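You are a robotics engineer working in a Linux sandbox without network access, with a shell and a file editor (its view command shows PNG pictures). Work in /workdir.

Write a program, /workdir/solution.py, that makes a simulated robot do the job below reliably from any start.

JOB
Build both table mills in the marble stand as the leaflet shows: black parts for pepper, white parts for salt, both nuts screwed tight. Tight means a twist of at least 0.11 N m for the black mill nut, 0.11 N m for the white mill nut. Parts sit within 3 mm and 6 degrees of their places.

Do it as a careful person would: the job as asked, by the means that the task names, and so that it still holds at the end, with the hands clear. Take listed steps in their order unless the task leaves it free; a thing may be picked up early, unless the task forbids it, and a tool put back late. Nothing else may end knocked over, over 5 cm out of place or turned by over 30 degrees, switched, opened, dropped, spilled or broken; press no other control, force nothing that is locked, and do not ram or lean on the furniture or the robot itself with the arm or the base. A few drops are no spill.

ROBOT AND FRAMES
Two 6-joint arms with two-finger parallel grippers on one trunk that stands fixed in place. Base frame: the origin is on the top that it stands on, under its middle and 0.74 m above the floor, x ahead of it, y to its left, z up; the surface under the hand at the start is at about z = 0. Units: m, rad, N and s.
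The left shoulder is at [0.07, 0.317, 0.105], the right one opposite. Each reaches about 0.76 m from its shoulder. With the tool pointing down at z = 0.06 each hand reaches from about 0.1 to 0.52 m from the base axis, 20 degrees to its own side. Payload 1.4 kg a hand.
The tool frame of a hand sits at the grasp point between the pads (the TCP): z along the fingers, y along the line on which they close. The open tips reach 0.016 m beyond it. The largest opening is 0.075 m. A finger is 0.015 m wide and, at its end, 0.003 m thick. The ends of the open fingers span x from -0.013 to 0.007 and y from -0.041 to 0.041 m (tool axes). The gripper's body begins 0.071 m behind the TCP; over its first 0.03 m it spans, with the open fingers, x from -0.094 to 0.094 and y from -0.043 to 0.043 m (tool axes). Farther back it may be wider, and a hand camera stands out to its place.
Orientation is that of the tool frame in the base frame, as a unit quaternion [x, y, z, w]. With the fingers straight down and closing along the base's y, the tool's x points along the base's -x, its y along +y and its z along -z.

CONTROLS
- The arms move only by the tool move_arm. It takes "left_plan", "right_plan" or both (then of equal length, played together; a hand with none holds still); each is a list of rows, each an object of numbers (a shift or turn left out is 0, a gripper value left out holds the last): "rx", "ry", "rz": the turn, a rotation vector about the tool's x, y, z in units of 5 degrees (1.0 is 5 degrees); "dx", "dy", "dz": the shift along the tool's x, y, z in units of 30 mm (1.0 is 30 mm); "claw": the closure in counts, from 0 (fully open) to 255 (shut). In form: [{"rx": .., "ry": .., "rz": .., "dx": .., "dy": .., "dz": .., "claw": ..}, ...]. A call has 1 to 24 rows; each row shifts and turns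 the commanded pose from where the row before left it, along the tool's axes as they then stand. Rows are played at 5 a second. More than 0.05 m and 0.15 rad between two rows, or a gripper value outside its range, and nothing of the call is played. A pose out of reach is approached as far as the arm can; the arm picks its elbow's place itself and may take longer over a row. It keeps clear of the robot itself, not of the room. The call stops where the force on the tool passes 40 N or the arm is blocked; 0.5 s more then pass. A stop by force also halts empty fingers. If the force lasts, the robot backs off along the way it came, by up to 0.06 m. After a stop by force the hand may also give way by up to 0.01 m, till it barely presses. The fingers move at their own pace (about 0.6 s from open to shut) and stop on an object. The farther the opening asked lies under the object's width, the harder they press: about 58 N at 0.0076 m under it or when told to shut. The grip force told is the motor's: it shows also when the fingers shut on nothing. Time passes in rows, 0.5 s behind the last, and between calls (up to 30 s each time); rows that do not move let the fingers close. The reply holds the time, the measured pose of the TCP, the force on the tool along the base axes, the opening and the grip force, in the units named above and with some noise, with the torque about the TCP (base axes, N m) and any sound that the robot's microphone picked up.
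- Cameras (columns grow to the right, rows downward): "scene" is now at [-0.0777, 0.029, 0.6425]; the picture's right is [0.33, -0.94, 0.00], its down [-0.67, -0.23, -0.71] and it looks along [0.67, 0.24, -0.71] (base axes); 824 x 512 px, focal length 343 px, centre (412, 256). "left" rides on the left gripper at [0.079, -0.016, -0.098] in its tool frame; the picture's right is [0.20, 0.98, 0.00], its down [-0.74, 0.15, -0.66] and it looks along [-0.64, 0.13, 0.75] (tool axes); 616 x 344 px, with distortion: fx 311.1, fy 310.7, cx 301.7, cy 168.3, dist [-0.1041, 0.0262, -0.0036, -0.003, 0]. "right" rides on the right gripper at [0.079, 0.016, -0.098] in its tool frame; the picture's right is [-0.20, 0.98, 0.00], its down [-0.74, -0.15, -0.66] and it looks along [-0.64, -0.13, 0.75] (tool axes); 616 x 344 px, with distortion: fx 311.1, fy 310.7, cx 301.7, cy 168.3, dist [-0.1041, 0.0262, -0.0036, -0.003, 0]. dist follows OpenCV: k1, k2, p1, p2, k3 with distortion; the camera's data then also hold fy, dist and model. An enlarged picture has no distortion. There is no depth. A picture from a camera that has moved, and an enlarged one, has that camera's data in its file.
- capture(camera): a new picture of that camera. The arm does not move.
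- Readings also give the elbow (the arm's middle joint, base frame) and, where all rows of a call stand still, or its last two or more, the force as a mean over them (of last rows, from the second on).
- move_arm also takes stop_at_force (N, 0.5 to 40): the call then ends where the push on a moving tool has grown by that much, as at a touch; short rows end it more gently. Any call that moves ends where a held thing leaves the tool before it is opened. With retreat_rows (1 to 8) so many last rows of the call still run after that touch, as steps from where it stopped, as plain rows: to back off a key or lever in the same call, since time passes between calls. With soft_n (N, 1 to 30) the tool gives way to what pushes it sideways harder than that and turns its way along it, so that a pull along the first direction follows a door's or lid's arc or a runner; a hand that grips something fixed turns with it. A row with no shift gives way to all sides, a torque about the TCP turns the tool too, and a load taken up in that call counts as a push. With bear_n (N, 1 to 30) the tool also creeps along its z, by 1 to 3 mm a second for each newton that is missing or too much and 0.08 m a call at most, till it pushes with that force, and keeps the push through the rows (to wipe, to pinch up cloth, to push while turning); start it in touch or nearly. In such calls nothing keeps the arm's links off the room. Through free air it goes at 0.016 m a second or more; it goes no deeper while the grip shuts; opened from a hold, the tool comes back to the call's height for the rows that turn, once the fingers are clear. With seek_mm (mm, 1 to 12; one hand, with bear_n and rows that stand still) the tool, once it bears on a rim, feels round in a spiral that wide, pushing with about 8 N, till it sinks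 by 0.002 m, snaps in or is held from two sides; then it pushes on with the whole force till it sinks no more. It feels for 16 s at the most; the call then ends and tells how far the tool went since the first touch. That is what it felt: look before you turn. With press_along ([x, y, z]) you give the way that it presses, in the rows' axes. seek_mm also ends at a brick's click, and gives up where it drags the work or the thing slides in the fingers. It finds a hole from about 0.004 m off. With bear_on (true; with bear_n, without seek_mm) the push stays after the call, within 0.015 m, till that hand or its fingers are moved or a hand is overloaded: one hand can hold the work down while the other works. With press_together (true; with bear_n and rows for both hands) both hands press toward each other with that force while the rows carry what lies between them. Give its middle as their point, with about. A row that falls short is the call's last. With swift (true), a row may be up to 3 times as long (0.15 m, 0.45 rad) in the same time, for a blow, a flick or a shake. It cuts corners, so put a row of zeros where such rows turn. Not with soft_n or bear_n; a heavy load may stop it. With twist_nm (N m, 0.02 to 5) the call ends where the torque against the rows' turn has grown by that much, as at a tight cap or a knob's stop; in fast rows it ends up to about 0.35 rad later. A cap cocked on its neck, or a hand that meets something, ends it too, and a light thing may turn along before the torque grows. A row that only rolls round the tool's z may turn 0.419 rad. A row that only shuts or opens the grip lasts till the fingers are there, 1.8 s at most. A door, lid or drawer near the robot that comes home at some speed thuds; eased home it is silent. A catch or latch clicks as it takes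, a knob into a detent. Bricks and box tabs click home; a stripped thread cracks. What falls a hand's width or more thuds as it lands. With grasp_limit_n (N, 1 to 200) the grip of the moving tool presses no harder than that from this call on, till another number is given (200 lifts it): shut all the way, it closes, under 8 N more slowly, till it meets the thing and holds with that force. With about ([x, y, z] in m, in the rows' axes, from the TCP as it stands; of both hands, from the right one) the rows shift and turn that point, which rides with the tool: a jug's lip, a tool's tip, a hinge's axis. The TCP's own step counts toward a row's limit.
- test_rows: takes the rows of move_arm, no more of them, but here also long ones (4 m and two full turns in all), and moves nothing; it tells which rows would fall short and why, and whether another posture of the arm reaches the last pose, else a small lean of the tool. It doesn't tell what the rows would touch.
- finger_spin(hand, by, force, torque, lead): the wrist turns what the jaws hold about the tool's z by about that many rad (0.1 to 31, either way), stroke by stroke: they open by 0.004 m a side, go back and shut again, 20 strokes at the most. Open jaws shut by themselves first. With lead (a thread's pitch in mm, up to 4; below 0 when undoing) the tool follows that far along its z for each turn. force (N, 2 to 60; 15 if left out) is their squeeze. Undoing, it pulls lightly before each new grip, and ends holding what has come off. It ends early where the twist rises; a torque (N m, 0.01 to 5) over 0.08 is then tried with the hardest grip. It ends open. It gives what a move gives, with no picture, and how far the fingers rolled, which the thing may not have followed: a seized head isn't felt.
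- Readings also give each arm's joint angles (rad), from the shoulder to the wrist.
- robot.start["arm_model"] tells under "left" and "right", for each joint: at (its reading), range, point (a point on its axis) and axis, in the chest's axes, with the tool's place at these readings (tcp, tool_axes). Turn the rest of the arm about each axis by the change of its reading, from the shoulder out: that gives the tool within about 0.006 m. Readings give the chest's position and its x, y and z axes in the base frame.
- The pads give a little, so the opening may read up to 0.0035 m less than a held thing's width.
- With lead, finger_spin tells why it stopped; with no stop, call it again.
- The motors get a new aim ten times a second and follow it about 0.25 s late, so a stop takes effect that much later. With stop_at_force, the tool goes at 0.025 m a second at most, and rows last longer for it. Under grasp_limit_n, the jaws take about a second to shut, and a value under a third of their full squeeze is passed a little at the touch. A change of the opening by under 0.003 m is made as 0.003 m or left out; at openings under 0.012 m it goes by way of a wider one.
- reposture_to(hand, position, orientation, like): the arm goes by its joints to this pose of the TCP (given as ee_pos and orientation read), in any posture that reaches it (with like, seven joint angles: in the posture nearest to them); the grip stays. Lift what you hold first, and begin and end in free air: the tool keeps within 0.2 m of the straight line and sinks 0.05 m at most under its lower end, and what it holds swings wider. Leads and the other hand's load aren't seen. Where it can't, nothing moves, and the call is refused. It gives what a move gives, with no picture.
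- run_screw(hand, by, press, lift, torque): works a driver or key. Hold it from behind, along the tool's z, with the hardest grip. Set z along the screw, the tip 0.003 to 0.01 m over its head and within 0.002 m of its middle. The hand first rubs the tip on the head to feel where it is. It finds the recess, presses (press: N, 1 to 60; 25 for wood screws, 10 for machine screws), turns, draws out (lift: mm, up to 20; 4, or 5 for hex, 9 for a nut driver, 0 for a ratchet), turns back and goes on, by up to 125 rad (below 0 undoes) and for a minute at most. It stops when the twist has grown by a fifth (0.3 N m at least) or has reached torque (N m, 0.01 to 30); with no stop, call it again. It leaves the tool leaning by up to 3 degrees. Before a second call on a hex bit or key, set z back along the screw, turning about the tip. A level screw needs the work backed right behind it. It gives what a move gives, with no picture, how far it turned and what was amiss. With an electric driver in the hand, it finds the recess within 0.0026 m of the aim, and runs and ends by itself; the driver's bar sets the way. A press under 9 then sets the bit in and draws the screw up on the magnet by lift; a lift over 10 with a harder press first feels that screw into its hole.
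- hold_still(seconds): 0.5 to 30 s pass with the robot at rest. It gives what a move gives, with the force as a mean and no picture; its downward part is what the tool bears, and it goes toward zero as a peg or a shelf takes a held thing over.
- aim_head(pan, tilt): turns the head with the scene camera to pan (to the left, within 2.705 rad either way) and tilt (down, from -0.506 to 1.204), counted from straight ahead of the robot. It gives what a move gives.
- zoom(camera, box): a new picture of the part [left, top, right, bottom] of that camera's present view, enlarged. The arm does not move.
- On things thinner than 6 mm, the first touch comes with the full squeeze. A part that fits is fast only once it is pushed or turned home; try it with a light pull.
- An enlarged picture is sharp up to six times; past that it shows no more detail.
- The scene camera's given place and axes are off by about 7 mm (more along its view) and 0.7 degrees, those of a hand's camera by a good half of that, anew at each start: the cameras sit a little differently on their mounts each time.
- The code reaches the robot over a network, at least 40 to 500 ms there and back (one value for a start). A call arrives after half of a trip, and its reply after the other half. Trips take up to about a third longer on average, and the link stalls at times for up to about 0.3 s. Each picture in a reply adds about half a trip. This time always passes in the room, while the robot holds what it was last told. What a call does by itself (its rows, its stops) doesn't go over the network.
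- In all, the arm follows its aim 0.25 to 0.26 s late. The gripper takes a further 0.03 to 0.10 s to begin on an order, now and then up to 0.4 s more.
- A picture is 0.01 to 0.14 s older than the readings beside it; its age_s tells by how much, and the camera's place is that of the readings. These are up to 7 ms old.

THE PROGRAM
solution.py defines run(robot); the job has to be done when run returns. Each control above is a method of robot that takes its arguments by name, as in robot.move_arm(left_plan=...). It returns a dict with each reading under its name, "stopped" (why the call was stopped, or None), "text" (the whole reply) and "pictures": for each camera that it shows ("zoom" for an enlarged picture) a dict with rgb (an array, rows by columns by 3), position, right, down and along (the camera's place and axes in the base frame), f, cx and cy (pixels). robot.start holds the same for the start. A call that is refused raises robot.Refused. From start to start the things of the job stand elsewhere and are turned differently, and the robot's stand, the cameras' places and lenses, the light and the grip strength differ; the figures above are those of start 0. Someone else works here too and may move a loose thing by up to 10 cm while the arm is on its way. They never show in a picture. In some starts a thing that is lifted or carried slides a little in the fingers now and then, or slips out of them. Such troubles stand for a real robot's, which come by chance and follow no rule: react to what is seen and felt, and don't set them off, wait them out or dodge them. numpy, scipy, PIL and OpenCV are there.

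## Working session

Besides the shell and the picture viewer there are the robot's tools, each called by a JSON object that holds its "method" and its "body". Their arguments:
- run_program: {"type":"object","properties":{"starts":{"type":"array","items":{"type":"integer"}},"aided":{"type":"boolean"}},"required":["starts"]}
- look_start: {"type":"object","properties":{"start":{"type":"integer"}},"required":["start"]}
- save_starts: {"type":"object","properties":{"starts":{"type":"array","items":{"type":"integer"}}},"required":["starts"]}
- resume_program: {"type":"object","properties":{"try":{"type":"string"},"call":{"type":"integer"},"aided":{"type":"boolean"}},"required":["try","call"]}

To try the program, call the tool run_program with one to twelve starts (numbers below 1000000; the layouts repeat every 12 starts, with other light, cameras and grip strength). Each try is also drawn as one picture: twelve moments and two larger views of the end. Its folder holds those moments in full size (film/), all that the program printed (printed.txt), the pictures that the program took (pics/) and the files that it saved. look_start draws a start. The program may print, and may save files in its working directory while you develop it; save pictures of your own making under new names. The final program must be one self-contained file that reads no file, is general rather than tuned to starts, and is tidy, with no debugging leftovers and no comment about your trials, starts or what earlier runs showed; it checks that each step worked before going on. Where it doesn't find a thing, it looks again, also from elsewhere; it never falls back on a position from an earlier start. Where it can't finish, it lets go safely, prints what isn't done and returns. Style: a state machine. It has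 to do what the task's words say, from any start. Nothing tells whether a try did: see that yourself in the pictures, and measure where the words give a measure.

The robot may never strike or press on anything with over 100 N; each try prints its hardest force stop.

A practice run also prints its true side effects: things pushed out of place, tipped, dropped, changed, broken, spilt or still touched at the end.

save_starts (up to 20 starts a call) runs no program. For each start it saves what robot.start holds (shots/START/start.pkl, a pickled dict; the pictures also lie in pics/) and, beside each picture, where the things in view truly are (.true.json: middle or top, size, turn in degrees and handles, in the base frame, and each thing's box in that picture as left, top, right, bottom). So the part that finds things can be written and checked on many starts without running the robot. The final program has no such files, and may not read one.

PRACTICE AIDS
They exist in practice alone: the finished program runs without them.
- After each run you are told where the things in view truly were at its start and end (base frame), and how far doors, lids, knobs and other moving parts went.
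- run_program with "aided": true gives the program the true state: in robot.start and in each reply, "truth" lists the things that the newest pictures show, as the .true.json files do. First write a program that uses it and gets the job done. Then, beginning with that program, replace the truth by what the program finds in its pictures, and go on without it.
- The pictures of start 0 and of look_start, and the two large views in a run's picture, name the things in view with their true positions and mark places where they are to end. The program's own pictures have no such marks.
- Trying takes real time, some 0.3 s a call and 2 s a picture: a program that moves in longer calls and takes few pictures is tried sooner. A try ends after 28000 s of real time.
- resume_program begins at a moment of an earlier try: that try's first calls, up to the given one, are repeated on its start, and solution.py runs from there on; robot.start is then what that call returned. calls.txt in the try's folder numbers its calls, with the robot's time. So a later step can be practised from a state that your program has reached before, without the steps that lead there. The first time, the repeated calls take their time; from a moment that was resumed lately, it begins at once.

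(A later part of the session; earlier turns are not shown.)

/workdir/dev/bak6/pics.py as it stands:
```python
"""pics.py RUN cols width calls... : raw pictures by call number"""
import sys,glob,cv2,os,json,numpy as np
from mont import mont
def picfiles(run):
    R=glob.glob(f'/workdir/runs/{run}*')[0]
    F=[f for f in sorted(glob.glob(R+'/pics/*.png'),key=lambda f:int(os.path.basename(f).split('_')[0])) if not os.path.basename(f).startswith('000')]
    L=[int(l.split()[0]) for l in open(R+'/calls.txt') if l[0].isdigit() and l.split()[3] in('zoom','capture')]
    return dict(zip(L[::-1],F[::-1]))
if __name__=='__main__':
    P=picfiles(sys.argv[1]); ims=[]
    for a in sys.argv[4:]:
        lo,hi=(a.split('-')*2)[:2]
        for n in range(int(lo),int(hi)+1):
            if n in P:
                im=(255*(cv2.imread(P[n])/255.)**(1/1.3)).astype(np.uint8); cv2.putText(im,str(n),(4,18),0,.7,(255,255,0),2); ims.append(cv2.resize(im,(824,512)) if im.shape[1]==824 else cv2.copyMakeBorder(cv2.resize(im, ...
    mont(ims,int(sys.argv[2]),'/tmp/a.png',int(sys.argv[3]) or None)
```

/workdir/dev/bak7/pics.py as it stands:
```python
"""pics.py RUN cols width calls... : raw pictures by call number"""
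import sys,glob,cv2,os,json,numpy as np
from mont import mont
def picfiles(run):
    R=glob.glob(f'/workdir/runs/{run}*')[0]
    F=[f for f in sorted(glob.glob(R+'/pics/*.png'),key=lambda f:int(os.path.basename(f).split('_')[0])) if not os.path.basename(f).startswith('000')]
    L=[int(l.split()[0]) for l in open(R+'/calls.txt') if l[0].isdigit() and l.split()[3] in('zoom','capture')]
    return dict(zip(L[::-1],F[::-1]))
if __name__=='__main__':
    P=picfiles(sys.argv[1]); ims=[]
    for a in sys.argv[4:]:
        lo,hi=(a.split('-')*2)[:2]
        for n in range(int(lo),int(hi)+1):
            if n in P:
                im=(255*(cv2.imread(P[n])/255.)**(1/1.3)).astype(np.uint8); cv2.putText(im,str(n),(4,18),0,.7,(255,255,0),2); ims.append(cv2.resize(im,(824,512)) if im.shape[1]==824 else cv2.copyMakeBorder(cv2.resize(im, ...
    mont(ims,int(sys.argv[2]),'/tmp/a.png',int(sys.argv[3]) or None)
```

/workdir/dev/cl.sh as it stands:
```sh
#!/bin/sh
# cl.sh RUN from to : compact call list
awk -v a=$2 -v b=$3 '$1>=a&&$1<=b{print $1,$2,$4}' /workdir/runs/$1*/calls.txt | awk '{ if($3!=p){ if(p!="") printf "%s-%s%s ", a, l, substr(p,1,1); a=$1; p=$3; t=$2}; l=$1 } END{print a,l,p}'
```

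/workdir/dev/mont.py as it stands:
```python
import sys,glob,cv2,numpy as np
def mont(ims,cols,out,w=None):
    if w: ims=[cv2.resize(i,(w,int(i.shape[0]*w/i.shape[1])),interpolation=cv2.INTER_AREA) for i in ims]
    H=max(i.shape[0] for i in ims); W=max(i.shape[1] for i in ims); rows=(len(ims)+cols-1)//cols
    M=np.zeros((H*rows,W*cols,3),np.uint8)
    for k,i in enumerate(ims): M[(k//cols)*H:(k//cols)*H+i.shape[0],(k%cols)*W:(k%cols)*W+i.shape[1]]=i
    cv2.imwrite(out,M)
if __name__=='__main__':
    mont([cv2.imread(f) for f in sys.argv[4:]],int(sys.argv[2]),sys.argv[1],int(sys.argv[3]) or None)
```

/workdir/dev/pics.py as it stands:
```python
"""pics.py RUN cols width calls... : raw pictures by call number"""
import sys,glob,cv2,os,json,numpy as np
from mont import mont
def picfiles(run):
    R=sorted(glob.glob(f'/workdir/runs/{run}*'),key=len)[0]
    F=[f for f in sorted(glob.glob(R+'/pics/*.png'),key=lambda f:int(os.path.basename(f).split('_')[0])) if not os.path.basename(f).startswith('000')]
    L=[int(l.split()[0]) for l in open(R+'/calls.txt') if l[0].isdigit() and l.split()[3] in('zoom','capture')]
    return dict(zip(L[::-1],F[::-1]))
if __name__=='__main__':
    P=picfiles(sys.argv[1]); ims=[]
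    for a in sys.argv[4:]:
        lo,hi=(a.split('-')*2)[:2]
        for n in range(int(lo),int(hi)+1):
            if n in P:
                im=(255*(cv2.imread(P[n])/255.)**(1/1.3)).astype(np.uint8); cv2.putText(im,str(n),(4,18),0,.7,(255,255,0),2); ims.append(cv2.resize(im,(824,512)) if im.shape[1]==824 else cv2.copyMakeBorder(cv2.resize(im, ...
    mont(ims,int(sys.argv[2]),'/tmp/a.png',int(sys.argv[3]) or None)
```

```bash
cd /workdir/dev; cat p5_survey.py
```

```text
# ---------------------------------------------------------------------------------- the survey

class TopView(View):
    """A camera's whole view, laid flat on the table in cells of 1 mm, and what in it is not wood."""

    FAR, LEFT, ROWS, COLUMNS = 0.85, 0.85, 950, 1560

    def __init__(self, camera, tiles):
        size = camera.whole.size
        views = (camera.enlarge((vec(i, j) + 0.5) * size / tiles, tiles) for i in range(tiles) for j in range(tiles))
        first = next(views)
        eye = first.eye
        super().__init__(dict(rgb=np.zeros((self.ROWS, self.COLUMNS, 3), np.float32), position=eye, f=eye[2] / MM,
                              right=(0, -1, 0), down=(-1, 0, 0), along=-UP,
                              cx=(self.LEFT - eye[1]) / MM, cy=(self.FAR - eye[0]) / MM))
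        self.x, self.y = self.FAR - (np.arange(self.ROWS) + 0.5) * MM, self.LEFT - (np.arange(self.COLUMNS) + 0.5) * MM
        self.seen = np.zeros((self.ROWS, self.COLUMNS), bool)
        for view in itertools.chain([first], views):
            self.lay_in(view)
        self.tell_from_wood()

    def lay_in(self, view):
        lens = np.array([[view.f, 0, view.centre[0]], [0, view.f, view.centre[1]], [0, 0, 1]])
        to_pixels = lens @ view.axes @ np.c_[(0, -MM, 0), (-MM, 0, 0), vec(self.x[0], self.y[0], 0) - view.eye]
        flat, inside = (cv2.warpPerspective(image, to_pixels, (self.COLUMNS, self.ROWS), borderMode=border,
                                            flags=cv2.INTER_LINEAR | cv2.WARP_INVERSE_MAP)
                        for image, border in ((view.rgb, cv2.BORDER_REPLICATE),
                                              (np.ones(view.rgb.shape[:2], np.float32), cv2.BORDER_CONSTANT)))
        along = view.axes[2]
        inside = (inside > 0) & (self.x[:, None] * along[0] > view.eye @ along - self.y * along[1])
        self.rgb[inside] = flat[inside]
        self.seen |= inside

    def tell_from_wood(self):
        smooth = cv2.GaussianBlur(self.rgb, (0, 0), 0.9) + 1.0
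        few = smooth[::4, ::4][self.seen[::4, ::4] & (self.x[::4, None] < 0.6) & (np.abs(self.y[::4]) < 0.6)]
        warmth = few[:, 0] / few[:, 2]
        warm = few[(warmth > np.percentile(warmth, 55)) & (norm(few) > np.median(norm(few)))]
        self.wood = unit(np.median(unit(warm), axis=0)).astype(np.float32)
        light = smooth @ self.wood
        tint = norm(smooth - light[..., None] * self.wood) / np.maximum(light, 0.3 * np.median(norm(warm)))
        woody = ((tint < 0.04) & self.seen & (light > 0.3 * np.median(norm(warm))))[::4, ::4].astype(np.float32) + 1e-4
        around = cv2.GaussianBlur(light[::4, ::4] * woody, (0, 0), 6) / cv2.GaussianBlur(woody, (0, 0), 6)
        self.light = light / cv2.resize(around, light.shape[::-1])
        self.green = smooth[..., 1] / smooth[..., 0] / (self.wood[1] / self.wood[0])
        self.red = self.seen & (self.green < 0.6) & (self.light > 0.3)
        self.foreign = self.seen * np.maximum(np.clip((tint - 0.035) / 0.07, 0, 1),
                                              np.clip((0.58 - self.light) / 0.2, 0, 1))

    def speckle(self):
        """How speckled each cell is, as peppercorns and salt are: 0 for wood, about 1 to 3 for those."""
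        gx, gy = self.slopes(1.0)
        self.forget()
        xx, yy, xy = (cv2.GaussianBlur(np.einsum("ijk,ijk->ij", a, b), (0, 0), 3)
                      for a, b in ((gx, gx), (gy, gy), (gx, gy)))
        least = np.maximum((xx + yy) / 2 - np.hypot((xx - yy) / 2, xy), 1e-6)
        return np.log(np.maximum(least / np.median(least[self.seen & (self.foreign < 0.1)]), 1)) / 2

    def tones(self):
        return np.log(cv2.GaussianBlur(self.rgb, (0, 0), 1.2) + 8)

    def shade(self, points):
        return self.sample(self.rgb, self.project(points)).mean() + 1.0

    def shadow(self, solids, grow=0):
        """The cells that these solids cover."""
        mask = np.zeros(self.seen.shape, np.uint8)
        for shape, pose in solids:
            for corners in pose.point(shape.hulls) - self.eye + 0.005 * UP:
                low, high = corners[corners[:, 2] < 0][:, None], corners[corners[:, 2] >= 0]
                cut = low + (high - low) * low[..., 2:] / (low[..., 2:] - high[:, 2:])
                outline = self.project(np.vstack([low[:, 0], cut.reshape(-1, 3)]) + self.eye - 0.005 * UP)
                if len(outline):
                    cv2.fillConvexPoly(mask, cv2.convexHull(np.round(outline).astype(np.int32)), 1)
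        return cv2.dilate(mask, disc(grow)) > 0

    def blobs(self, image, sigma):
        """How much each cell is the middle of a bright round spot of about this size."""
        shrink = max(1, int(sigma / 3))
        small = cv2.GaussianBlur(image.astype(np.float32), (0, 0), sigma)[::shrink, ::shrink]
        xx, yy, xy = (cv2.Sobel(small, cv2.CV_32F, *order) / 4 for order in ((2, 0), (0, 2), (1, 1)))
        roundness = -(xx + yy) / 2 - np.hypot((xx - yy) / 2, xy)
        spread = np.float32([[1 / shrink, 0, 0], [0, 1 / shrink, 0]])
        roundness = cv2.warpAffine(roundness, spread, image.shape[::-1], flags=cv2.INTER_LINEAR | cv2.WARP_INVERSE_MAP)
        return roundness * (sigma / shrink) ** 2

    def patches(self, mask, least):
        """The outlines, as points on the table, of the mask's patches of at least this many cells."""
        outlines = cv2.findContours(mask.astype(np.uint8), cv2.RETR_EXTERNAL, cv2.CHAIN_APPROX_NONE)[0]
        return [self.on_plane(outline[:, 0].astype(float)) for outline in outlines if cv2.contourArea(outline) >= least]


def opened(mask, kernel):
    return cv2.morphologyEx(mask.astype(np.uint8), cv2.MORPH_OPEN, kernel) > 0


def prism(outline, height, lines=()):
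    return Block([(x / MM, y / MM, z) for x, y, *_ in outline for z in (0, height / MM)], lines), ORIGIN


def find_room(top):
    """The wall on the left, the wall ahead and the leaflets that lean before it."""
    x = np.arange(0.15, 0.6, 0.004)
    ys, slopes = np.arange(0.38, 0.84, MM), np.linspace(-0.04, 0.04, 9)
    lines = np.stack(np.broadcast_arrays(x, ys[:, None, None] + slopes[:, None] * (x - 0.35), 0.0), axis=-1)
    light = np.log(cv2.GaussianBlur(top.rgb.sum(axis=2), (0, 0), 1.5) + 10)
    inner, outer = (top.project(lines + (0, side * 0.004, 0)) for side in (-1, 1))
    seen = top.sample(np.float32(top.seen), outer)
    step = np.median((top.sample(light, inner) - top.sample(light, outer)) * seen, axis=-1)
    foot = lines[np.unravel_index(np.argmax(step), step.shape)]
    left, feet = (foot[:, 1].min(), [(foot[[0, -1]] / MM, 0.5)]) if step.max() > 0.1 else (top.LEFT, [])
    between = (top.y < left - 0.05) & (top.y > -0.4)
    walled = opened((top.foreign[:, between] > 0.4).mean(axis=1) > 0.85, np.ones((21, 1), np.uint8)).ravel()
    ahead = top.x[walled & (top.x > 0.4)].min(initial=top.FAR)
    room = [prism([(x, y) for x in (-0.4, 1.2) for y in (left, 1.4)], 1.0, feet),
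            prism([(x, y) for x in (ahead - 0.02, 1.4) for y in (-1.4, 1.4)], 1.0)]
    paper = (top.foreign > 0.4) & (top.x[:, None] < ahead) & (top.x[:, None] > 0.3) & (top.y < left)
    paper = opened(cv2.morphologyEx(paper.astype(np.uint8), cv2.MORPH_CLOSE, disc(6)), np.ones((140, 75), np.uint8))
    for outline in top.patches(paper, 0):
        if outline[:, 0].max() > ahead - 0.01:
            room.append(leaflet_on(outline))
    return room


def leaflet_on(outline):
    """A leaning leaflet whose foot is the longest straight stretch on the near side of this outline."""
    near = outline[outline[:, 0] < outline[:, 0].max() - 0.1]
    feet = [(np.round((near[:, 0] - slope * near[:, 1]) / 0.004), slope) for slope in np.linspace(-0.15, 0.15, 31)]
    rank, slope = max(feet, key=lambda foot: np.unique(foot[0], return_counts=True)[1].max())
    values, counts = np.unique(rank, return_counts=True)
    foot = values[np.argmax(counts)] * 0.004
    ys = near[np.abs(near[:, 0] - slope * near[:, 1] - foot) < 0.012, 1]
    ends = (ys.min() - (0.3 if ys.min() < -0.5 else 0.0), ys.max())
    corners = [(foot + slope * y + back, y, z) for y in ends
               for back, z in ((0, 0), (0.15, 0.265), (0.2, 0.265), (0.2, 0))]
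    return Block(np.array(corners) / MM, [(np.array(corners[::4]) / MM, 0.5)]), ORIGIN


def find_stand(top, world, arms):
    """Finds the marble stand, and which of its wells has the white label."""
    in_view = top.seen & ~top.shadow(world.FEET + world.TURRETS + world.room + arms)
    marble = opened((top.green > 1.2) & (top.light > 0.35) & in_view, disc(4))
    guesses = [world.stand] if world.stand else []
    for outline in top.patches(cv2.morphologyEx(marble.astype(np.uint8), cv2.MORPH_CLOSE, disc(8)), 5000):
        middle, sides, angle = cv2.minAreaRect(np.float32(outline[:, :2]))
        middle = at_height(top.on_plane(top.project(at_height(middle, 0)), 0.8 * STAND.height), 0)
        guesses += [Pose(middle, rot(UP * np.radians(angle + 90 * (sides[0] < sides[1]) + turn))) for turn in (0, 180)]
    letters, bare = (np.stack(grid(np.linspace(-0.024, 0.024, 48), ys, [0.0]), axis=1)
                     for ys in (np.linspace(-0.005, 0.005, 10), np.linspace(0.010, 0.013, 3)))
    built = [mill for mill in world.mills if mill.parts]
    found = []
    for guess in guesses:
        mills = [(mill.shape, Pose(guess.point(world.stand.local(mill.well)))) for mill in built]
        fit = Fit(top, STAND, guess, vec(0.008, 0.008, 0.0003), vec(0.002, 0.002, 0.06), mills + arms).run()
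        ink = [np.log(top.shade(fit.pose.point(label + letters)) / top.shade(fit.pose.point(label + bare)))
               for label in LABELS]
        if min(ink) < -0.05 and max(ink) > 0.1 and not built:
            found.append((fit.score, fit.pose, [WELLS[i] for i in np.argsort(ink)]))
        elif world.stand and guess.R[:, 0] @ world.stand.R[:, 0] > 0:
            found.append((fit.score, fit.pose, [world.stand.local(mill.well) for mill in world.mills]))
    top.forget()
    score, pose, wells = max(found, key=lambda entry: entry[0], default=(0.0, None, None))
    if score < 0.5:
        raise Trouble("the marble stand and its labels are not in sight")
    world.stand = Pose(at_height(pose.p, 0), rot(UP * bearing(pose.R[:, 0])))
    for mill, well in zip(world.mills, wells):
        mill.well = world.stand.point(well)


def find_board(top, camera, hidden):
    """The pose of the wooden parts board, known by its row of pegs; None if there is none."""
    spots = np.clip(top.blobs(np.clip(1 - top.light, 0, 0.5), 2.5), 0, 0.08) * ~hidden
    spots = cv2.dilate(spots, disc(2))[::2, ::2]
    rows = []
    for angle in np.arange(0, np.pi, 0.035):
        shifts = [top.project(level(angle) * peg[0] + UP * 0.014) - top.project(UP * 0.014) for peg in PEGS]
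        total = sum(np.roll(spots, np.round(-shift[::-1] / 2).astype(int), axis=(0, 1)) for shift in shifts)
        rows.append((total.max(), angle, np.unravel_index(total.argmax(), total.shape)))
    for _, angle, (row, column) in sorted(rows, reverse=True)[:3]:
        guess = Pose(at_height(top.on_plane(vec(column, row) * 2, 0.014), 0), rot(UP * angle))
        view = camera.look(guess.point(BOARD.corners), 0.02)
        fit = Fit(view, BOARD, guess, vec(0.004, 0.004, 0.001), vec(0.003, 0.003, 0.04)).run()
        if fit.score > 0.5:
            return fit.pose
    return None


def colour_of(fit, likely=()):
    """A black face in glare is nearly as pale as a white one in shade; then the one `likely` colour holds."""
    paleness = fit.paleness()
    return likely[0] if len(likely) == 1 and 0.85 < paleness < 1.4 else COLOURS[int(paleness > 1.1)]


def stances(kind, lying):
    """The axes that a part may have on the table, each with the height of its middle; for fallen jars see Filling."""
    shape = SHAPES[kind]
    if lying:
        angles = [] if kind == "jar" else np.arange(0, np.pi * (2 - shape.reversible), np.pi / 6)
        return [(level(angle), shape.radius) for angle in angles]
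    return [(axis, shape.height / 2) for axis in ([UP] if shape.reversible or kind == "jar" else [UP, -UP])]


class Spot:
    """A round patch in a top view that may be a part."""

    KINDS = {19: ("jar", "crown"), 9: ("ring", "cone", "nut"), 4: ("spring",)}      # by the patch's size in cells

    def __init__(self, top, cell, size, floor, promise):
        self.top, self.cell, self.size, self.floor, self.promise = top, cell, size, floor, promise
        self.index, self.offers = (int(cell[1]), int(cell[0])), []

    @property
    def best(self):
        return max(self.offers, key=lambda thing: thing.score)

    def guesses(self, kind, lying):
        shape = SHAPES[kind]
        marks = {"jar": (0.092, 0.045), "crown": (0.05, 0.025)}.get(kind, (0.6 * shape.height,))
        for (axis, height), mark in itertools.product(stances(kind, lying), marks):
            point = self.top.on_plane(self.cell, self.floor + height + axis[2] * (mark - shape.height / 2))
            yield Pose.along(point - axis * mark, axis)

    def try_out(self, survey, kinds, lying):
        """Fits these kinds of part here."""
        camera, screens, slack = survey.camera, survey.screens, survey.slack
        reach = {4: 0.025, 9: 0.04, 19: 0.1}[self.size]
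        guesses = [(kind, guess) for kind in self.KINDS[self.size] if kind in kinds
                   for guess in self.guesses(kind, lying)]
        view = guesses and camera.look(self.top.on_plane(self.cell, self.floor + 0.5 * reach), reach)
        for kind, guess in guesses:
            spread = lopsided(guess.p - view.eye, 0.001 + 0.2 * slack, 0.002 + 0.0006 * self.size)
            fit = Fit(view, SHAPES[kind], guess, spread, vec(0.05, 0.05, 0.2) if lying else slack, screens)
            self.offers.append(survey.vetted(self.judge(kind, fit.run(1 if lying else 2), survey.colours(kind))))

    def judge(self, kind, fit, colours):
        """Weighs a fit by its edges and by whether the part's body differs from the wood."""
        back = [fit.pose.on_axis(t * fit.shape.height) + UP * fit.shape.radius / 2 for t in np.linspace(0.1, 0.9, 9)]
        mirrors = kind in STEEL and fit.pose.axis[2] < 0.7      # a steel face that is not turned up looks like the wood
        fill = self.top.sample(self.top.foreign, self.top.project(back if mirrors else fit.skin())).mean()
        fill /= 0.25 if kind in STEEL else 0.55
        thing = Thing(kind, colour_of(fit, colours), fit.pose, fit.score * min(1.0, fill) * min(1.0, fit.share / 0.6))
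        self.set_down(thing)
        thing.score -= 0.0 if thing.upright else 0.05
        return thing

    def set_down(self, thing):
        """Moves a part along the line of sight till it rests squarely on the floor."""
        thing.rest_at(self.top.on_plane(self.top.project(thing.middle), self.floor + thing.rest_height))


class Filling(Spot):
    """A speckled patch in a top view that may be the filling of a jar."""

    SHIFTS = np.stack(grid(*[np.arange(-36.0, 37.0, 3.0)] * 2), axis=1)

    def __init__(self, top, cell, floor, speckle):
        super().__init__(top, cell, 19, floor, 1.6)
        self.speckle = np.minimum(speckle / np.median(top.sample(speckle, cell + self.SHIFTS / 4)), 1)

    def laid(self, angle, pitch):
        """How well the filling of a jar with this axis covers the patch, at best, and that jar's pose."""
        top, axis = self.top, level(angle) * np.cos(pitch) + UP * np.sin(pitch)
        centre = top.on_plane(self.cell, self.floor + 0.028 + 0.04 * abs(pitch))
        side = unit(np.cross(axis, top.eye - centre))
        arc = [0.023 * (np.cross(side, axis) * np.cos(t) + side * np.sin(t)) for t in (-0.8, 0, 0.8)]
        lengths = np.linspace(-0.034, 0.034, 6)
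        inside = [axis * z + point for z in lengths for point in arc]
        outside = [axis * z + side * way for z in lengths for way in (-0.034, 0.034)]
        outside += [point - axis * 0.055 for point in arc] * 2
        inside, outside = (top.sample(self.speckle, top.project(centre + points) + self.SHIFTS[:, None])
                           for points in (inside, outside))
        match = inside.mean(axis=1) - 0.6 * outside.mean(axis=1)
        centre = top.on_plane(self.cell + self.SHIFTS[match.argmax()], centre[2])
        return match.max(), Pose.along(centre - axis * 0.045, axis)

    def propped(self, pose, slabs):
        """A fallen jar's pose, drawn along the line of sight till it is out of what it lies on."""
        shifts = unit(self.top.eye - pose.p) * np.arange(0, 0.05, 0.003)[:, None]
        bodies = pose.point(filling(JAR_BODY)[:, :3]) + shifts[:, None]
        out = (clearance(slabs, bodies, 0.0) > 0) & (bodies[..., 2].min(axis=1) > 0)
        return pose.shifted(shifts[np.argmax(out)])

    def try_out(self, survey, kinds, lying):
        """Fits a jar that stands, lies level or is propped up at either end."""
        view, slabs = survey.camera.look(self.top.on_plane(self.cell, self.floor + 0.045), 0.12), survey.world.slabs()
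        guesses = [(0.6, Pose(self.top.on_plane(self.cell, self.floor + z) - UP * z), 0.013)
                   for z in (0.04, 0.065, 0.09)]
        for pitch in (0.0, 0.3, -0.3):
            laid = sorted((self.laid(angle, pitch) for angle in np.arange(0, 2 * np.pi, np.pi / 36)),
                          key=lambda pair: -pair[0])
            guesses += [(match - 0.3 * abs(pitch), self.propped(guess, slabs), 0.005) for match, guess in laid[:16]]
        for match, guess, doubt in guesses:
            spread = lopsided(guess.p - view.eye, 0.003 + 0.2 * survey.slack, doubt)
            tilt = 0.08 if guess.axis[2] < 0.7 else survey.slack
            fit = Fit(view, SHAPES["jar"], guess, spread, tilt, survey.screens).run(1)
            score = (fit.score + 0.5 * (match - 0.6)) * min(1.0, fit.share / 0.5)
            thing = Thing("jar", colour_of(fit, survey.colours("jar")), fit.pose, score)
            if thing.upright:
                self.set_down(thing)
            else:
                thing.pose = self.propped(thing.pose, slabs)
            self.offers.append(survey.vetted(thing))


class Survey:
    """Finds the loose parts in a camera's top view. `slack` (rad) tells how truly that camera is placed."""

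    SURE, LIKELY = 0.72, 0.57

    def __init__(self, camera, top, world, screens, slack, credible):
        self.camera, self.top, self.world, self.slack, self.credible = camera, top, world, slack, credible
        self.screens = world.furniture() + screens
        self.hidden = top.shadow(self.screens) | ~top.seen
        self.other_job = ((ndimage.distance_transform_edt(~opened(top.red, disc(4))) < 10)
                          | (ndimage.distance_transform_edt(~opened(top.red, disc(25))) < 110)) & top.red.any()
        self.things, self.known = [], []

    def colours(self, kind):
        """The colours in which this kind of part has yet to be found."""
        return [colour for other, colour in less(self.world.wanted(), self.things + self.known) if other == kind]

    def admits(self, point):
        """Whether a part may be here: within reach, and not plainly inside a wall or a leaflet."""
        depth = -clearance(self.world.room, at_height(point, 0.03)[None], 0.0)
        return self.world.within_reach(point) and depth < 0.4 * self.slack

    def vetted(self, thing):
        thing.score *= self.admits(thing.middle) and self.credible(thing) and not thing.among(self.things + self.known)
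        return thing

    def free(self):
        known = [(thing.shape, thing.pose) for thing in self.things] + self.world.pegs()
        return ~(self.hidden | self.top.shadow(known, 2))

    def covers(self, points):
        """Whether a small part at each of these points would have shown in full."""
        unseen = cv2.dilate(np.uint8(~self.free()), disc(18))
        return self.top.sample(np.float32(unseen), self.top.project(points)) < 0.5

    def shows(self, thing):
        """Whether something unexplained lies about where this part was."""
        odd = cv2.dilate(cv2.GaussianBlur(np.float32(self.top.foreign * self.free()), (0, 0), 3), disc(15))
        return self.top.sample(odd, self.top.project(thing.middle[None]))[0] > 0.35

    def spots(self, size):
        """The round patches of this size that have wood around them and that nothing explains yet."""
        top, free = self.top, self.free()
        odd = top.foreign * free
        crowd = np.float32(top.foreign > 0.3) * (0.5 + 0.5 * np.float32(free))
        roundness = top.blobs(odd, size)
        peaks = roundness == cv2.dilate(roundness, np.ones((3 * size,) * 2))
        peaks &= roundness > (0.05 if size < 9 else 0.11)
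        around, spots = np.array(circle(0, 0, 0, 1))[:, :2], []
        for row, column in zip(*np.nonzero(peaks & free & ~self.other_job)):
            cell = vec(column, row)
            filled = np.mean([top.sample(odd, cell + around * size * reach) for reach in (0.4, 0.8, 1.2)])
            alone = 1 - np.mean(top.sample(crowd, cell + around * (2.3 * size + 6)))
            if filled > 0.5 and alone > (0.7 if size < 9 else 0.4) and self.admits(top.on_plane(cell, 3 * MM * size)):
                spots.append(Spot(top, cell, size, self.world.floor(top.on_plane(cell, 0.015)), alone + filled))
        return sorted(spots, key=lambda spot: -spot.promise)[:16]

    def fillings(self):
        """The broad speckled patches that nothing explains yet."""
        speckle = self.top.speckle()
        broad = cv2.GaussianBlur(cv2.erode(speckle * (self.free() & ~self.other_job), disc(9)), (0, 0), 8)
        rows, columns = np.nonzero((broad == cv2.dilate(broad, np.ones((81, 81)))) & (broad > 0.4))
        cells = np.c_[columns, rows][np.argsort(-broad[rows, columns])].astype(float)
        return [Filling(self.top, cell, self.world.floor(self.top.on_plane(cell, 0.04)), speckle)
                for cell in cells[self.world.within_reach(self.top.on_plane(cells))][:4]]

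    def run(self, wanted, least=LIKELY):
        """Looks for the `wanted` parts: standing ones first, from large to small, then lying ones."""
        doubtful = []
        for size, kinds in Spot.KINDS.items():
            for spot in self.spots(size):
                if any(kind in kinds for kind, _ in less(wanted, self.things)) and self.free()[spot.index]:
                    spot.try_out(self, kinds, False)
                    if spot.best.score > self.SURE:
                        self.things.append(spot.best)
                    else:
                        doubtful.append(spot)
        lacking = [kind for kind, _ in less(wanted, self.things)]
        doubtful += self.fillings() if "jar" in lacking else []
        doubtful = [spot for spot in doubtful if self.free()[spot.index]]
        for spot in doubtful:
            spot.try_out(self, lacking, True)
        offers = [(spot, thing) for spot in doubtful for thing in spot.offers
                  if thing.score > max(least, spot.best.score - 0.08)]
        for spot, thing in sorted(offers, key=lambda offer: -offer[1].score - 0.3 * offer[0].promise):
            needed = thing.label in less(wanted, self.things) and not thing.among(self.things)
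            if needed and norm(thing.middle - self.world.stand.p) < 0.7 and self.free()[spot.index]:
                self.things.append(thing)
        return self.things

    def run_on_changes(self, wanted, earlier):
        """Looks again at what differs from `earlier` tones; this shows parts on the stand and against other things."""
        again = copy.copy(self)
        again.top = copy.copy(self.top)
        change = np.clip((norm(self.top.tones() - earlier) - 0.25) / 0.35, 0, 1)
        again.top.foreign = self.top.foreign * change
        tall = [solid for solid in self.screens if solid[0].corners[:, 2].max() > 0.03 and solid not in self.world.room]
        again.hidden = self.top.shadow(tall) | (cv2.GaussianBlur(change, (0, 0), 4) < 0.15)
        again.run(wanted, 0.42)

    def clutter(self, known):
        """Blocks that enclose whatever else is on the table; what is broad may also be tall."""
        explained = self.top.shadow(self.screens + [(thing.shape, thing.pose) for thing in known], 12)
        rest = opened((self.top.foreign > 0.5) & self.free() & ~explained, disc(5))
        broad = opened(rest, disc(36))
        return [prism(outline[::3], height) for mask, height in ((rest, 0.035), (broad, 0.21))
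                for outline in self.top.patches(mask, 150) if self.world.within_reach(outline).any()]
```

```bash
cd /workdir/dev; sh cl.sh 049_start117 250 1200; echo; grep -n "left the tool" ../runs/049_start117/calls.txt | cut -c1-200; sed -n 1,5p ../runs/049_start117/calls.txt | cut -c1-250
```

```text
250-250z 251-251m 252-252z 253-253m 254-254z 255-256m 257-257z 258-258t 259-261m 262-291z 292-292m 293-293t 294-294m 295-296z 297-297t 298-298m 299-299z 300-300m 301-301z 302-302m 303-303z 304-305m 306-306z 307-309m 310-337z 338-338t 339-339m 340-341z 342-342t 343-343m 344-344z 345-345m 346-346z 347-347m 348-348z 349-353m 354-381z 382-382m 383-383t 384-384m 385-386z 387-387t 388-392m 393-422z 423-423t 424-424m 425-426z 427-427t 428-432m 433-464z 465-465t 466-466m 467-468z 469-469t 470-475m 476-507z 508-508t 509-509m 510-511z 512-513m 514-549z 550-551m 552-563z 564-564m 565-565z 566-566m 567-567t 568-568m 569-570z 571-571t 572-572m 573-573z 574-574m 575-575z 576-576m 577-577z 578-578m 579-579z 580-580m 581-581z 582-583m 584-584z 585-586m 587-587z 588-592m 593-627z 628-628m 629-629t 630-630m 631-632z 633-633t 634-634m 635-635z 636-636m 637-637z 638-638m 639-639z 640-640m 641-641z 642-642m 643-643z 644-645m 646-646z 647-647t 648-649m 650-655z 656-656m 657-659z 660-660m 661-663z 664-664m 665-667z 668-668m 669-671z 672-672m 673-675z 676-678m 679-682z 683-684m 685-685z 686-687m 688-714z 715-716m 717-737z 738-738m 739-747z 748-748m 749-771z 772-774m 775-801z 802-803m 804-816z 817-817m 818-822z 823-823m 824-834z 835-835m 836-844z 845-846m 847-857z 858-858m 859-867z 868-869m 870-878z 879-879m 880-890z 891-892m 893-909z 910-910m 911-921z 922-922m 923-931z 932-933m 934-944z 945-945m 946-972z 973-973m 974-980z 981-982m 983-995z 996-996m 997-1009z 1010-1011m 1012-1022z 1023-1024m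 1025-1041z 1042-1043m 1044-1058z 1059-1059m 1060-1072z 1073-1075m 1076-1090z 1091-1091m 1092-1102z 1103-1103m 1104-1124z 1125-1125m 1126-1146z 1147-1147m 1148-1152z 1153-1153m 1154-1162z 1163-1164m 1165-1173z 1174-1174m 1175-1179z 1180-1181m 1182-1198z 1199-1199m 1200 1200 zoom

1 0.1 s capture
2 0.1 s capture
3 2.9 s move_arm
4 3.0 s zoom
5 6.2 s move_arm
```

```bash
cd /workdir/dev; cat p3_arm.py | sed -n 120,350p
```

```text
    def mounting_error(self):
        return np.zeros(3)

    def enlarge(self, pixel, times):
        half = self.whole.size / (2 * np.clip(times, 1.0, 6.0))
        middle = np.clip(pixel, half, self.whole.size - half)
        box = [float(v) for v in (*(middle - half), *(middle + half))]
        view = View(self.link.call("zoom", camera=self.name, box=box)["pictures"]["zoom"])
        view.eye, view.axes = self.error.local(view.eye + self.mounting_error()), view.axes @ self.error.R
        return view

    def look(self, points, border):
        """A picture that holds these points and `border` (m) around them."""
        points = self.nominal(np.atleast_2d(points))
        pixels = self.whole.project(points)
        pad = border * self.whole.f / max(self.whole.depth(points).min(), 0.03)
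        low, high = pixels.min(axis=0) - pad, pixels.max(axis=0) + pad
        return self.enlarge((low + high) / 2, (self.whole.size / (high - low)).min())


class HeadCamera(Camera):
    """Looks down on the whole table; the plates under the arms show how far off its given place is."""

    def __init__(self, link):
        link.call("aim_head", pan=0.15, tilt=1.0)
        super().__init__(link, "scene")
        view = self.look(PLATES.corners, 0.03)
        fit = Fit(view, PLATES, ORIGIN, 0.015, vec(0.03, 0.012, 0.025), pivot=view.eye[2]).run(6)
        if fit.score > 0.5:
            self.error = fit.pose


class HandCamera(Camera):
    """Its pictures are placed by the arm's readings and by `shift`, its measured offset on the mount."""

    def __init__(self, arm):
        super().__init__(arm.link, arm.name)
        self.arm, self.first_pose, self.shift, self.trust = arm, arm.pose, np.zeros(3), 0.6
        self.place = arm.pose.local(self.whole.eye)
        self.sight = unit(self.whole.axes[2] - 0.2 * self.whole.axes[1]) @ arm.pose.R

    def nominal(self, points):
        return self.first_pose.point(self.arm.pose.local(super().nominal(points)) - self.shift)

    def mounting_error(self):
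        return self.arm.pose.R @ self.shift

    def frames(self, local):
        """Whether points, given in the tool's frame, show in the picture beyond the fingers."""
        pixels = self.whole.project(self.first_pose.point(local))
        return self.whole.holds(pixels, 30) & (pixels[..., 1] < 0.6 * self.whole.size[1])

    def with_bearings(self, landmarks, screens):
        """A copy, good while the arm stands, whose error is measured by known (shape, pose) pairs if they show."""
        view = self.enlarge(self.whole.size / 2, 1.0)
        middle = Pose(view.on_plane(view.size * (0.5, 0.35)))
        fit = rough_fit(view, Group([(shape, middle.inverse() * pose) for shape, pose in landmarks]), middle, screens)
        camera = copy.copy(self)
        camera.error = fit.pose * middle.inverse() if fit.score > 0.55 else ORIGIN
        return camera

    def true_up(self):
        """Measures the camera's offset by where it sees its own fingertips; the clearest measurement holds."""
        pose = self.arm.pose
        view = self.look(pose.point(vec(0, 0, -0.005)), 0.045)
        fit = Fit(view, fingertips(self.arm.opening), pose, 0.005, 0.005).run(2)
        if fit.score > self.trust:
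            self.trust, self.shift = fit.score, self.shift - pose.local(fit.pose.p)


class Arm:
    """Moves one arm through poses that are given as the readings give them."""

    STEP, TURN = 0.035, 0.13

    def __init__(self, link, name, side):
        self.link, self.name, self.chain = link, name, Chain(side)
        self.camera = HandCamera(self)
        self.load = None        # the Thing in the fingers
        self.grip = self.first_grip = None      # its pose in the tool's frame: now, and as it was taken

    def reading(self, what):
        return np.array(self.link.readings[f"{self.name}_{what}"], float)

    @property
    def pose(self):
        return Pose(self.reading("ee_pos"), Rotation.from_quat(self.reading("orientation")).as_matrix())

    @property
    def opening(self):
        return float(self.reading("gripper_width"))

    @property
    def posture(self):
        return self.chain.solve(self.pose.p, self.pose.R)[0]

    def body(self, shrink=1.0):
        """The arm as it stands, as a (shape, pose) pair."""
        centres, radii = self.chain.balls(self.posture, self.chain.hand_balls(self.opening))
        return Balls(centres, radii * shrink), ORIGIN

    def fingers(self):
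        """The fingers as they stand, as (shape, pose) pairs."""
        pose = self.pose
        return [(block, pose * Pose((0, side * self.opening / 2, 0))) for side in (-1, 1) for block in FINGERS[side]]

    def screens(self, camera):
        """The arm as far as it may hide things from this camera."""
        if camera is not self.camera:
            return [self.body(0.85)]
        centres, radii = self.chain.balls(self.posture, np.zeros((0, 4)))
        return self.fingers() + [(PALM, self.pose), (Balls(centres, 0.85 * radii), ORIGIN)]

    @staticmethod
    def rows(poses):
        rows = []
        for a, b in zip(poses, poses[1:]):
            step = np.r_[a.local(b.p) / 0.03, rotvec_of(a.R.T @ b.R) / np.radians(5)]
            rows.append(dict(zip(("dx", "dy", "dz", "rx", "ry", "rz"), map(float, step))))
        return rows

    @staticmethod
    def claw_row(opening):
        return {"claw": float(np.clip(255 * (1 - opening / WIDEST), 0, 255))}

    def play(self, rows, **options):
        """Plays rows. Tells whether a stop that was asked for ended them; any other stop is a Trouble."""
        options = {name: value for name, value in options.items() if value is not None}
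        for first in range(0, len(rows), 24):
            stopped = self.link.call("move_arm", **{f"{self.name}_plan": rows[first:first + 24]}, **options)["stopped"]
            if stopped and "asked" not in stopped:
                raise Trouble(f"the {self.name} arm {stopped.split(';')[0]}")
            if stopped:
                return True
        return False

    def reaches(self, poses):
        """Whether the robot, which keeps clear of its body by its own rules, would go through these poses."""
        first = self.chain.solve(poses[0].p, poses[0].R)[0]
        lead = [Pose(*self.chain.links(q)[:2]) for q in np.linspace(self.posture, first, 6, endpoint=False)]
        reply = self.link.call("test_rows", **{f"{self.name}_plan": self.rows(lead + poses)})
        short = re.search(r"short: row ([\d, ]+)", reply["text"])
        return not short or max(map(int, re.findall(r"\d+", short.group(1)))) < len(lead)

    def line(self, start, goal, step, turn):
        swing = rotvec_of(goal.R @ start.R.T)
        count = int(max(norm(goal.p - start.p) / step, norm(swing) / turn)) + 1
        return [Pose(start.p + (goal.p - start.p) * t, rot(swing * t) @ start.R) for t in np.linspace(0, 1, count + 1)]

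    def slide(self, goal, step=0.015, **options):
        """Moves in a straight line; tells whether a touch stopped it."""
        return self.play(self.rows(self.line(self.pose, goal, step, 0.1)), **options)

    def settle(self, goal, tolerance=1.0 * MM):
        """Moves in a straight line, and again for what the soft joints left over."""
        for _ in range(3):
            self.slide(goal)
            if norm(self.pose.p - goal.p) < tolerance:
                break
        if norm(self.pose.p - goal.p) > 0.008:
            raise Trouble(f"the {self.name} arm fell short of its goal")

    def sweep(self, postures):
        """Moves evenly from posture to posture, slowly at the ends."""
        poses = [Pose(*self.chain.links(postures[0])[:2])]
        for a, b in zip(postures, postures[1:]):
            p, R = self.chain.links(np.linspace(a, b, 200))[:2]
            turns = Rotation.from_matrix(R[1:] @ np.swapaxes(R[:-1], 1, 2)).magnitude()
            effort = np.r_[0, np.cumsum(np.maximum(norm(np.diff(p, axis=0)) / self.STEP, turns / self.TURN))]
            marks = np.linspace(0, effort[-1], int(effort[-1]) + 2)
            marks = np.sort(np.r_[marks[1:], 0.3 * marks[1], marks[-1] - 0.3 * marks[1]])
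            for t in np.interp(marks, effort, np.linspace(0, 1, 200)):
                poses.append(Pose(*self.chain.links(a + (b - a) * t)[:2]))
        self.play(self.rows(poses))

    def open(self, opening):
        if abs(opening - self.opening) > 0.003:
            self.play([self.claw_row(opening)])

    @staticmethod
    def centred(grip, shape):
        """A part's pose in the tool's frame, drawn to the middle between the fingers."""
        endwise = abs(grip.axis[1]) > 0.7
        held = grip.on_axis(shape.height / 2 if endwise else np.clip(grip.local(TIPS)[2], 0, shape.height))
        squared = grip.axis * ((0, 1, 0) if endwise else (1, 0, 1))
        return grip.turned(turn_onto(grip.axis, squared), held).shifted(vec(0, -held[1], 0))

    def take(self, thing, pose, force):
        """Shuts the fingers on a part that was seen at this pose."""
        grip = self.centred(self.pose.inverse() * pose, thing.shape)
        self.play([self.claw_row(0.0)], grasp_limit_n=force)
        self.load, self.grip, self.first_grip = thing, grip, grip
        if not self.holding():
            self.let_go()
            raise Trouble(f"the {self.name} hand got no hold of the {thing}")

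    def review_grip(self, screens=()):
        """Fits the held part, which may have slid or turned between the fingers but cannot have moved through them."""
        shape, across, screens = self.load.shape, self.pose.R[:, 1], self.fingers() + list(screens)

        def fitted(view, grip, slide, turn):
            guess = self.pose * self.centred(grip, shape)
            spread, tilt = lopsided(across, 0.0008, slide), lopsided(across, turn, 0.015)
            return Fit(view, shape, guess, spread, tilt, screens).run()

        corners = (self.pose * self.grip).point(shape.corners)
        fit = fitted(self.camera.look(corners, 0.008), self.grip, 0.0012, 0.025)
        others = [fitted(fit.view, self.first_grip, 0.004, 0.12)] if fit.score < 0.7 else []
        if max(one.score for one in [fit] + others) < 0.5:
            view = self.camera.look(corners, 0.008 + shape.height / 2)
            others += [fitted(view, self.first_grip.turned(vec(0, turn, 0), TIPS), 0.005, 0.12)
                       for turn in (-0.75, -0.5, -0.25, 0.25, 0.5, 0.75)]
        moved = [one for one in others if one.score > 0.55 and one.evidence > fit.evidence + 0.1]
        fit = max(moved, key=lambda one: one.evidence, default=fit)
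        if fit.score < 0.42:
            return None
        self.grip = self.pose.inverse() * fit.pose
        return fit

    def holding(self):
        shape, grip = self.load.shape, self.first_grip
        width = shape.height if abs(grip.axis[1]) > 0.7 else shape.width_at(grip.local(TIPS)[2])
        return max(width - 0.0085, 0.0015) < self.opening < width + 0.003

    def check_load(self):
        if self.load and not self.holding():
            raise Trouble(f"the {self.name} hand has lost its hold of the {self.load}")

    def let_go(self):
        self.open(self.load.opening)
        self.load = None
```

```bash
cd /workdir/dev; python pics.py 049_start117 4 480 294-306 339-348; cp /tmp/a.png /tmp/a1.png;  python pics.py 049_start117 4 480 385-386 425-426 467-468 510-511 ; cp /tmp/a.png /tmp/a2.png
```

```text
(no output)
```

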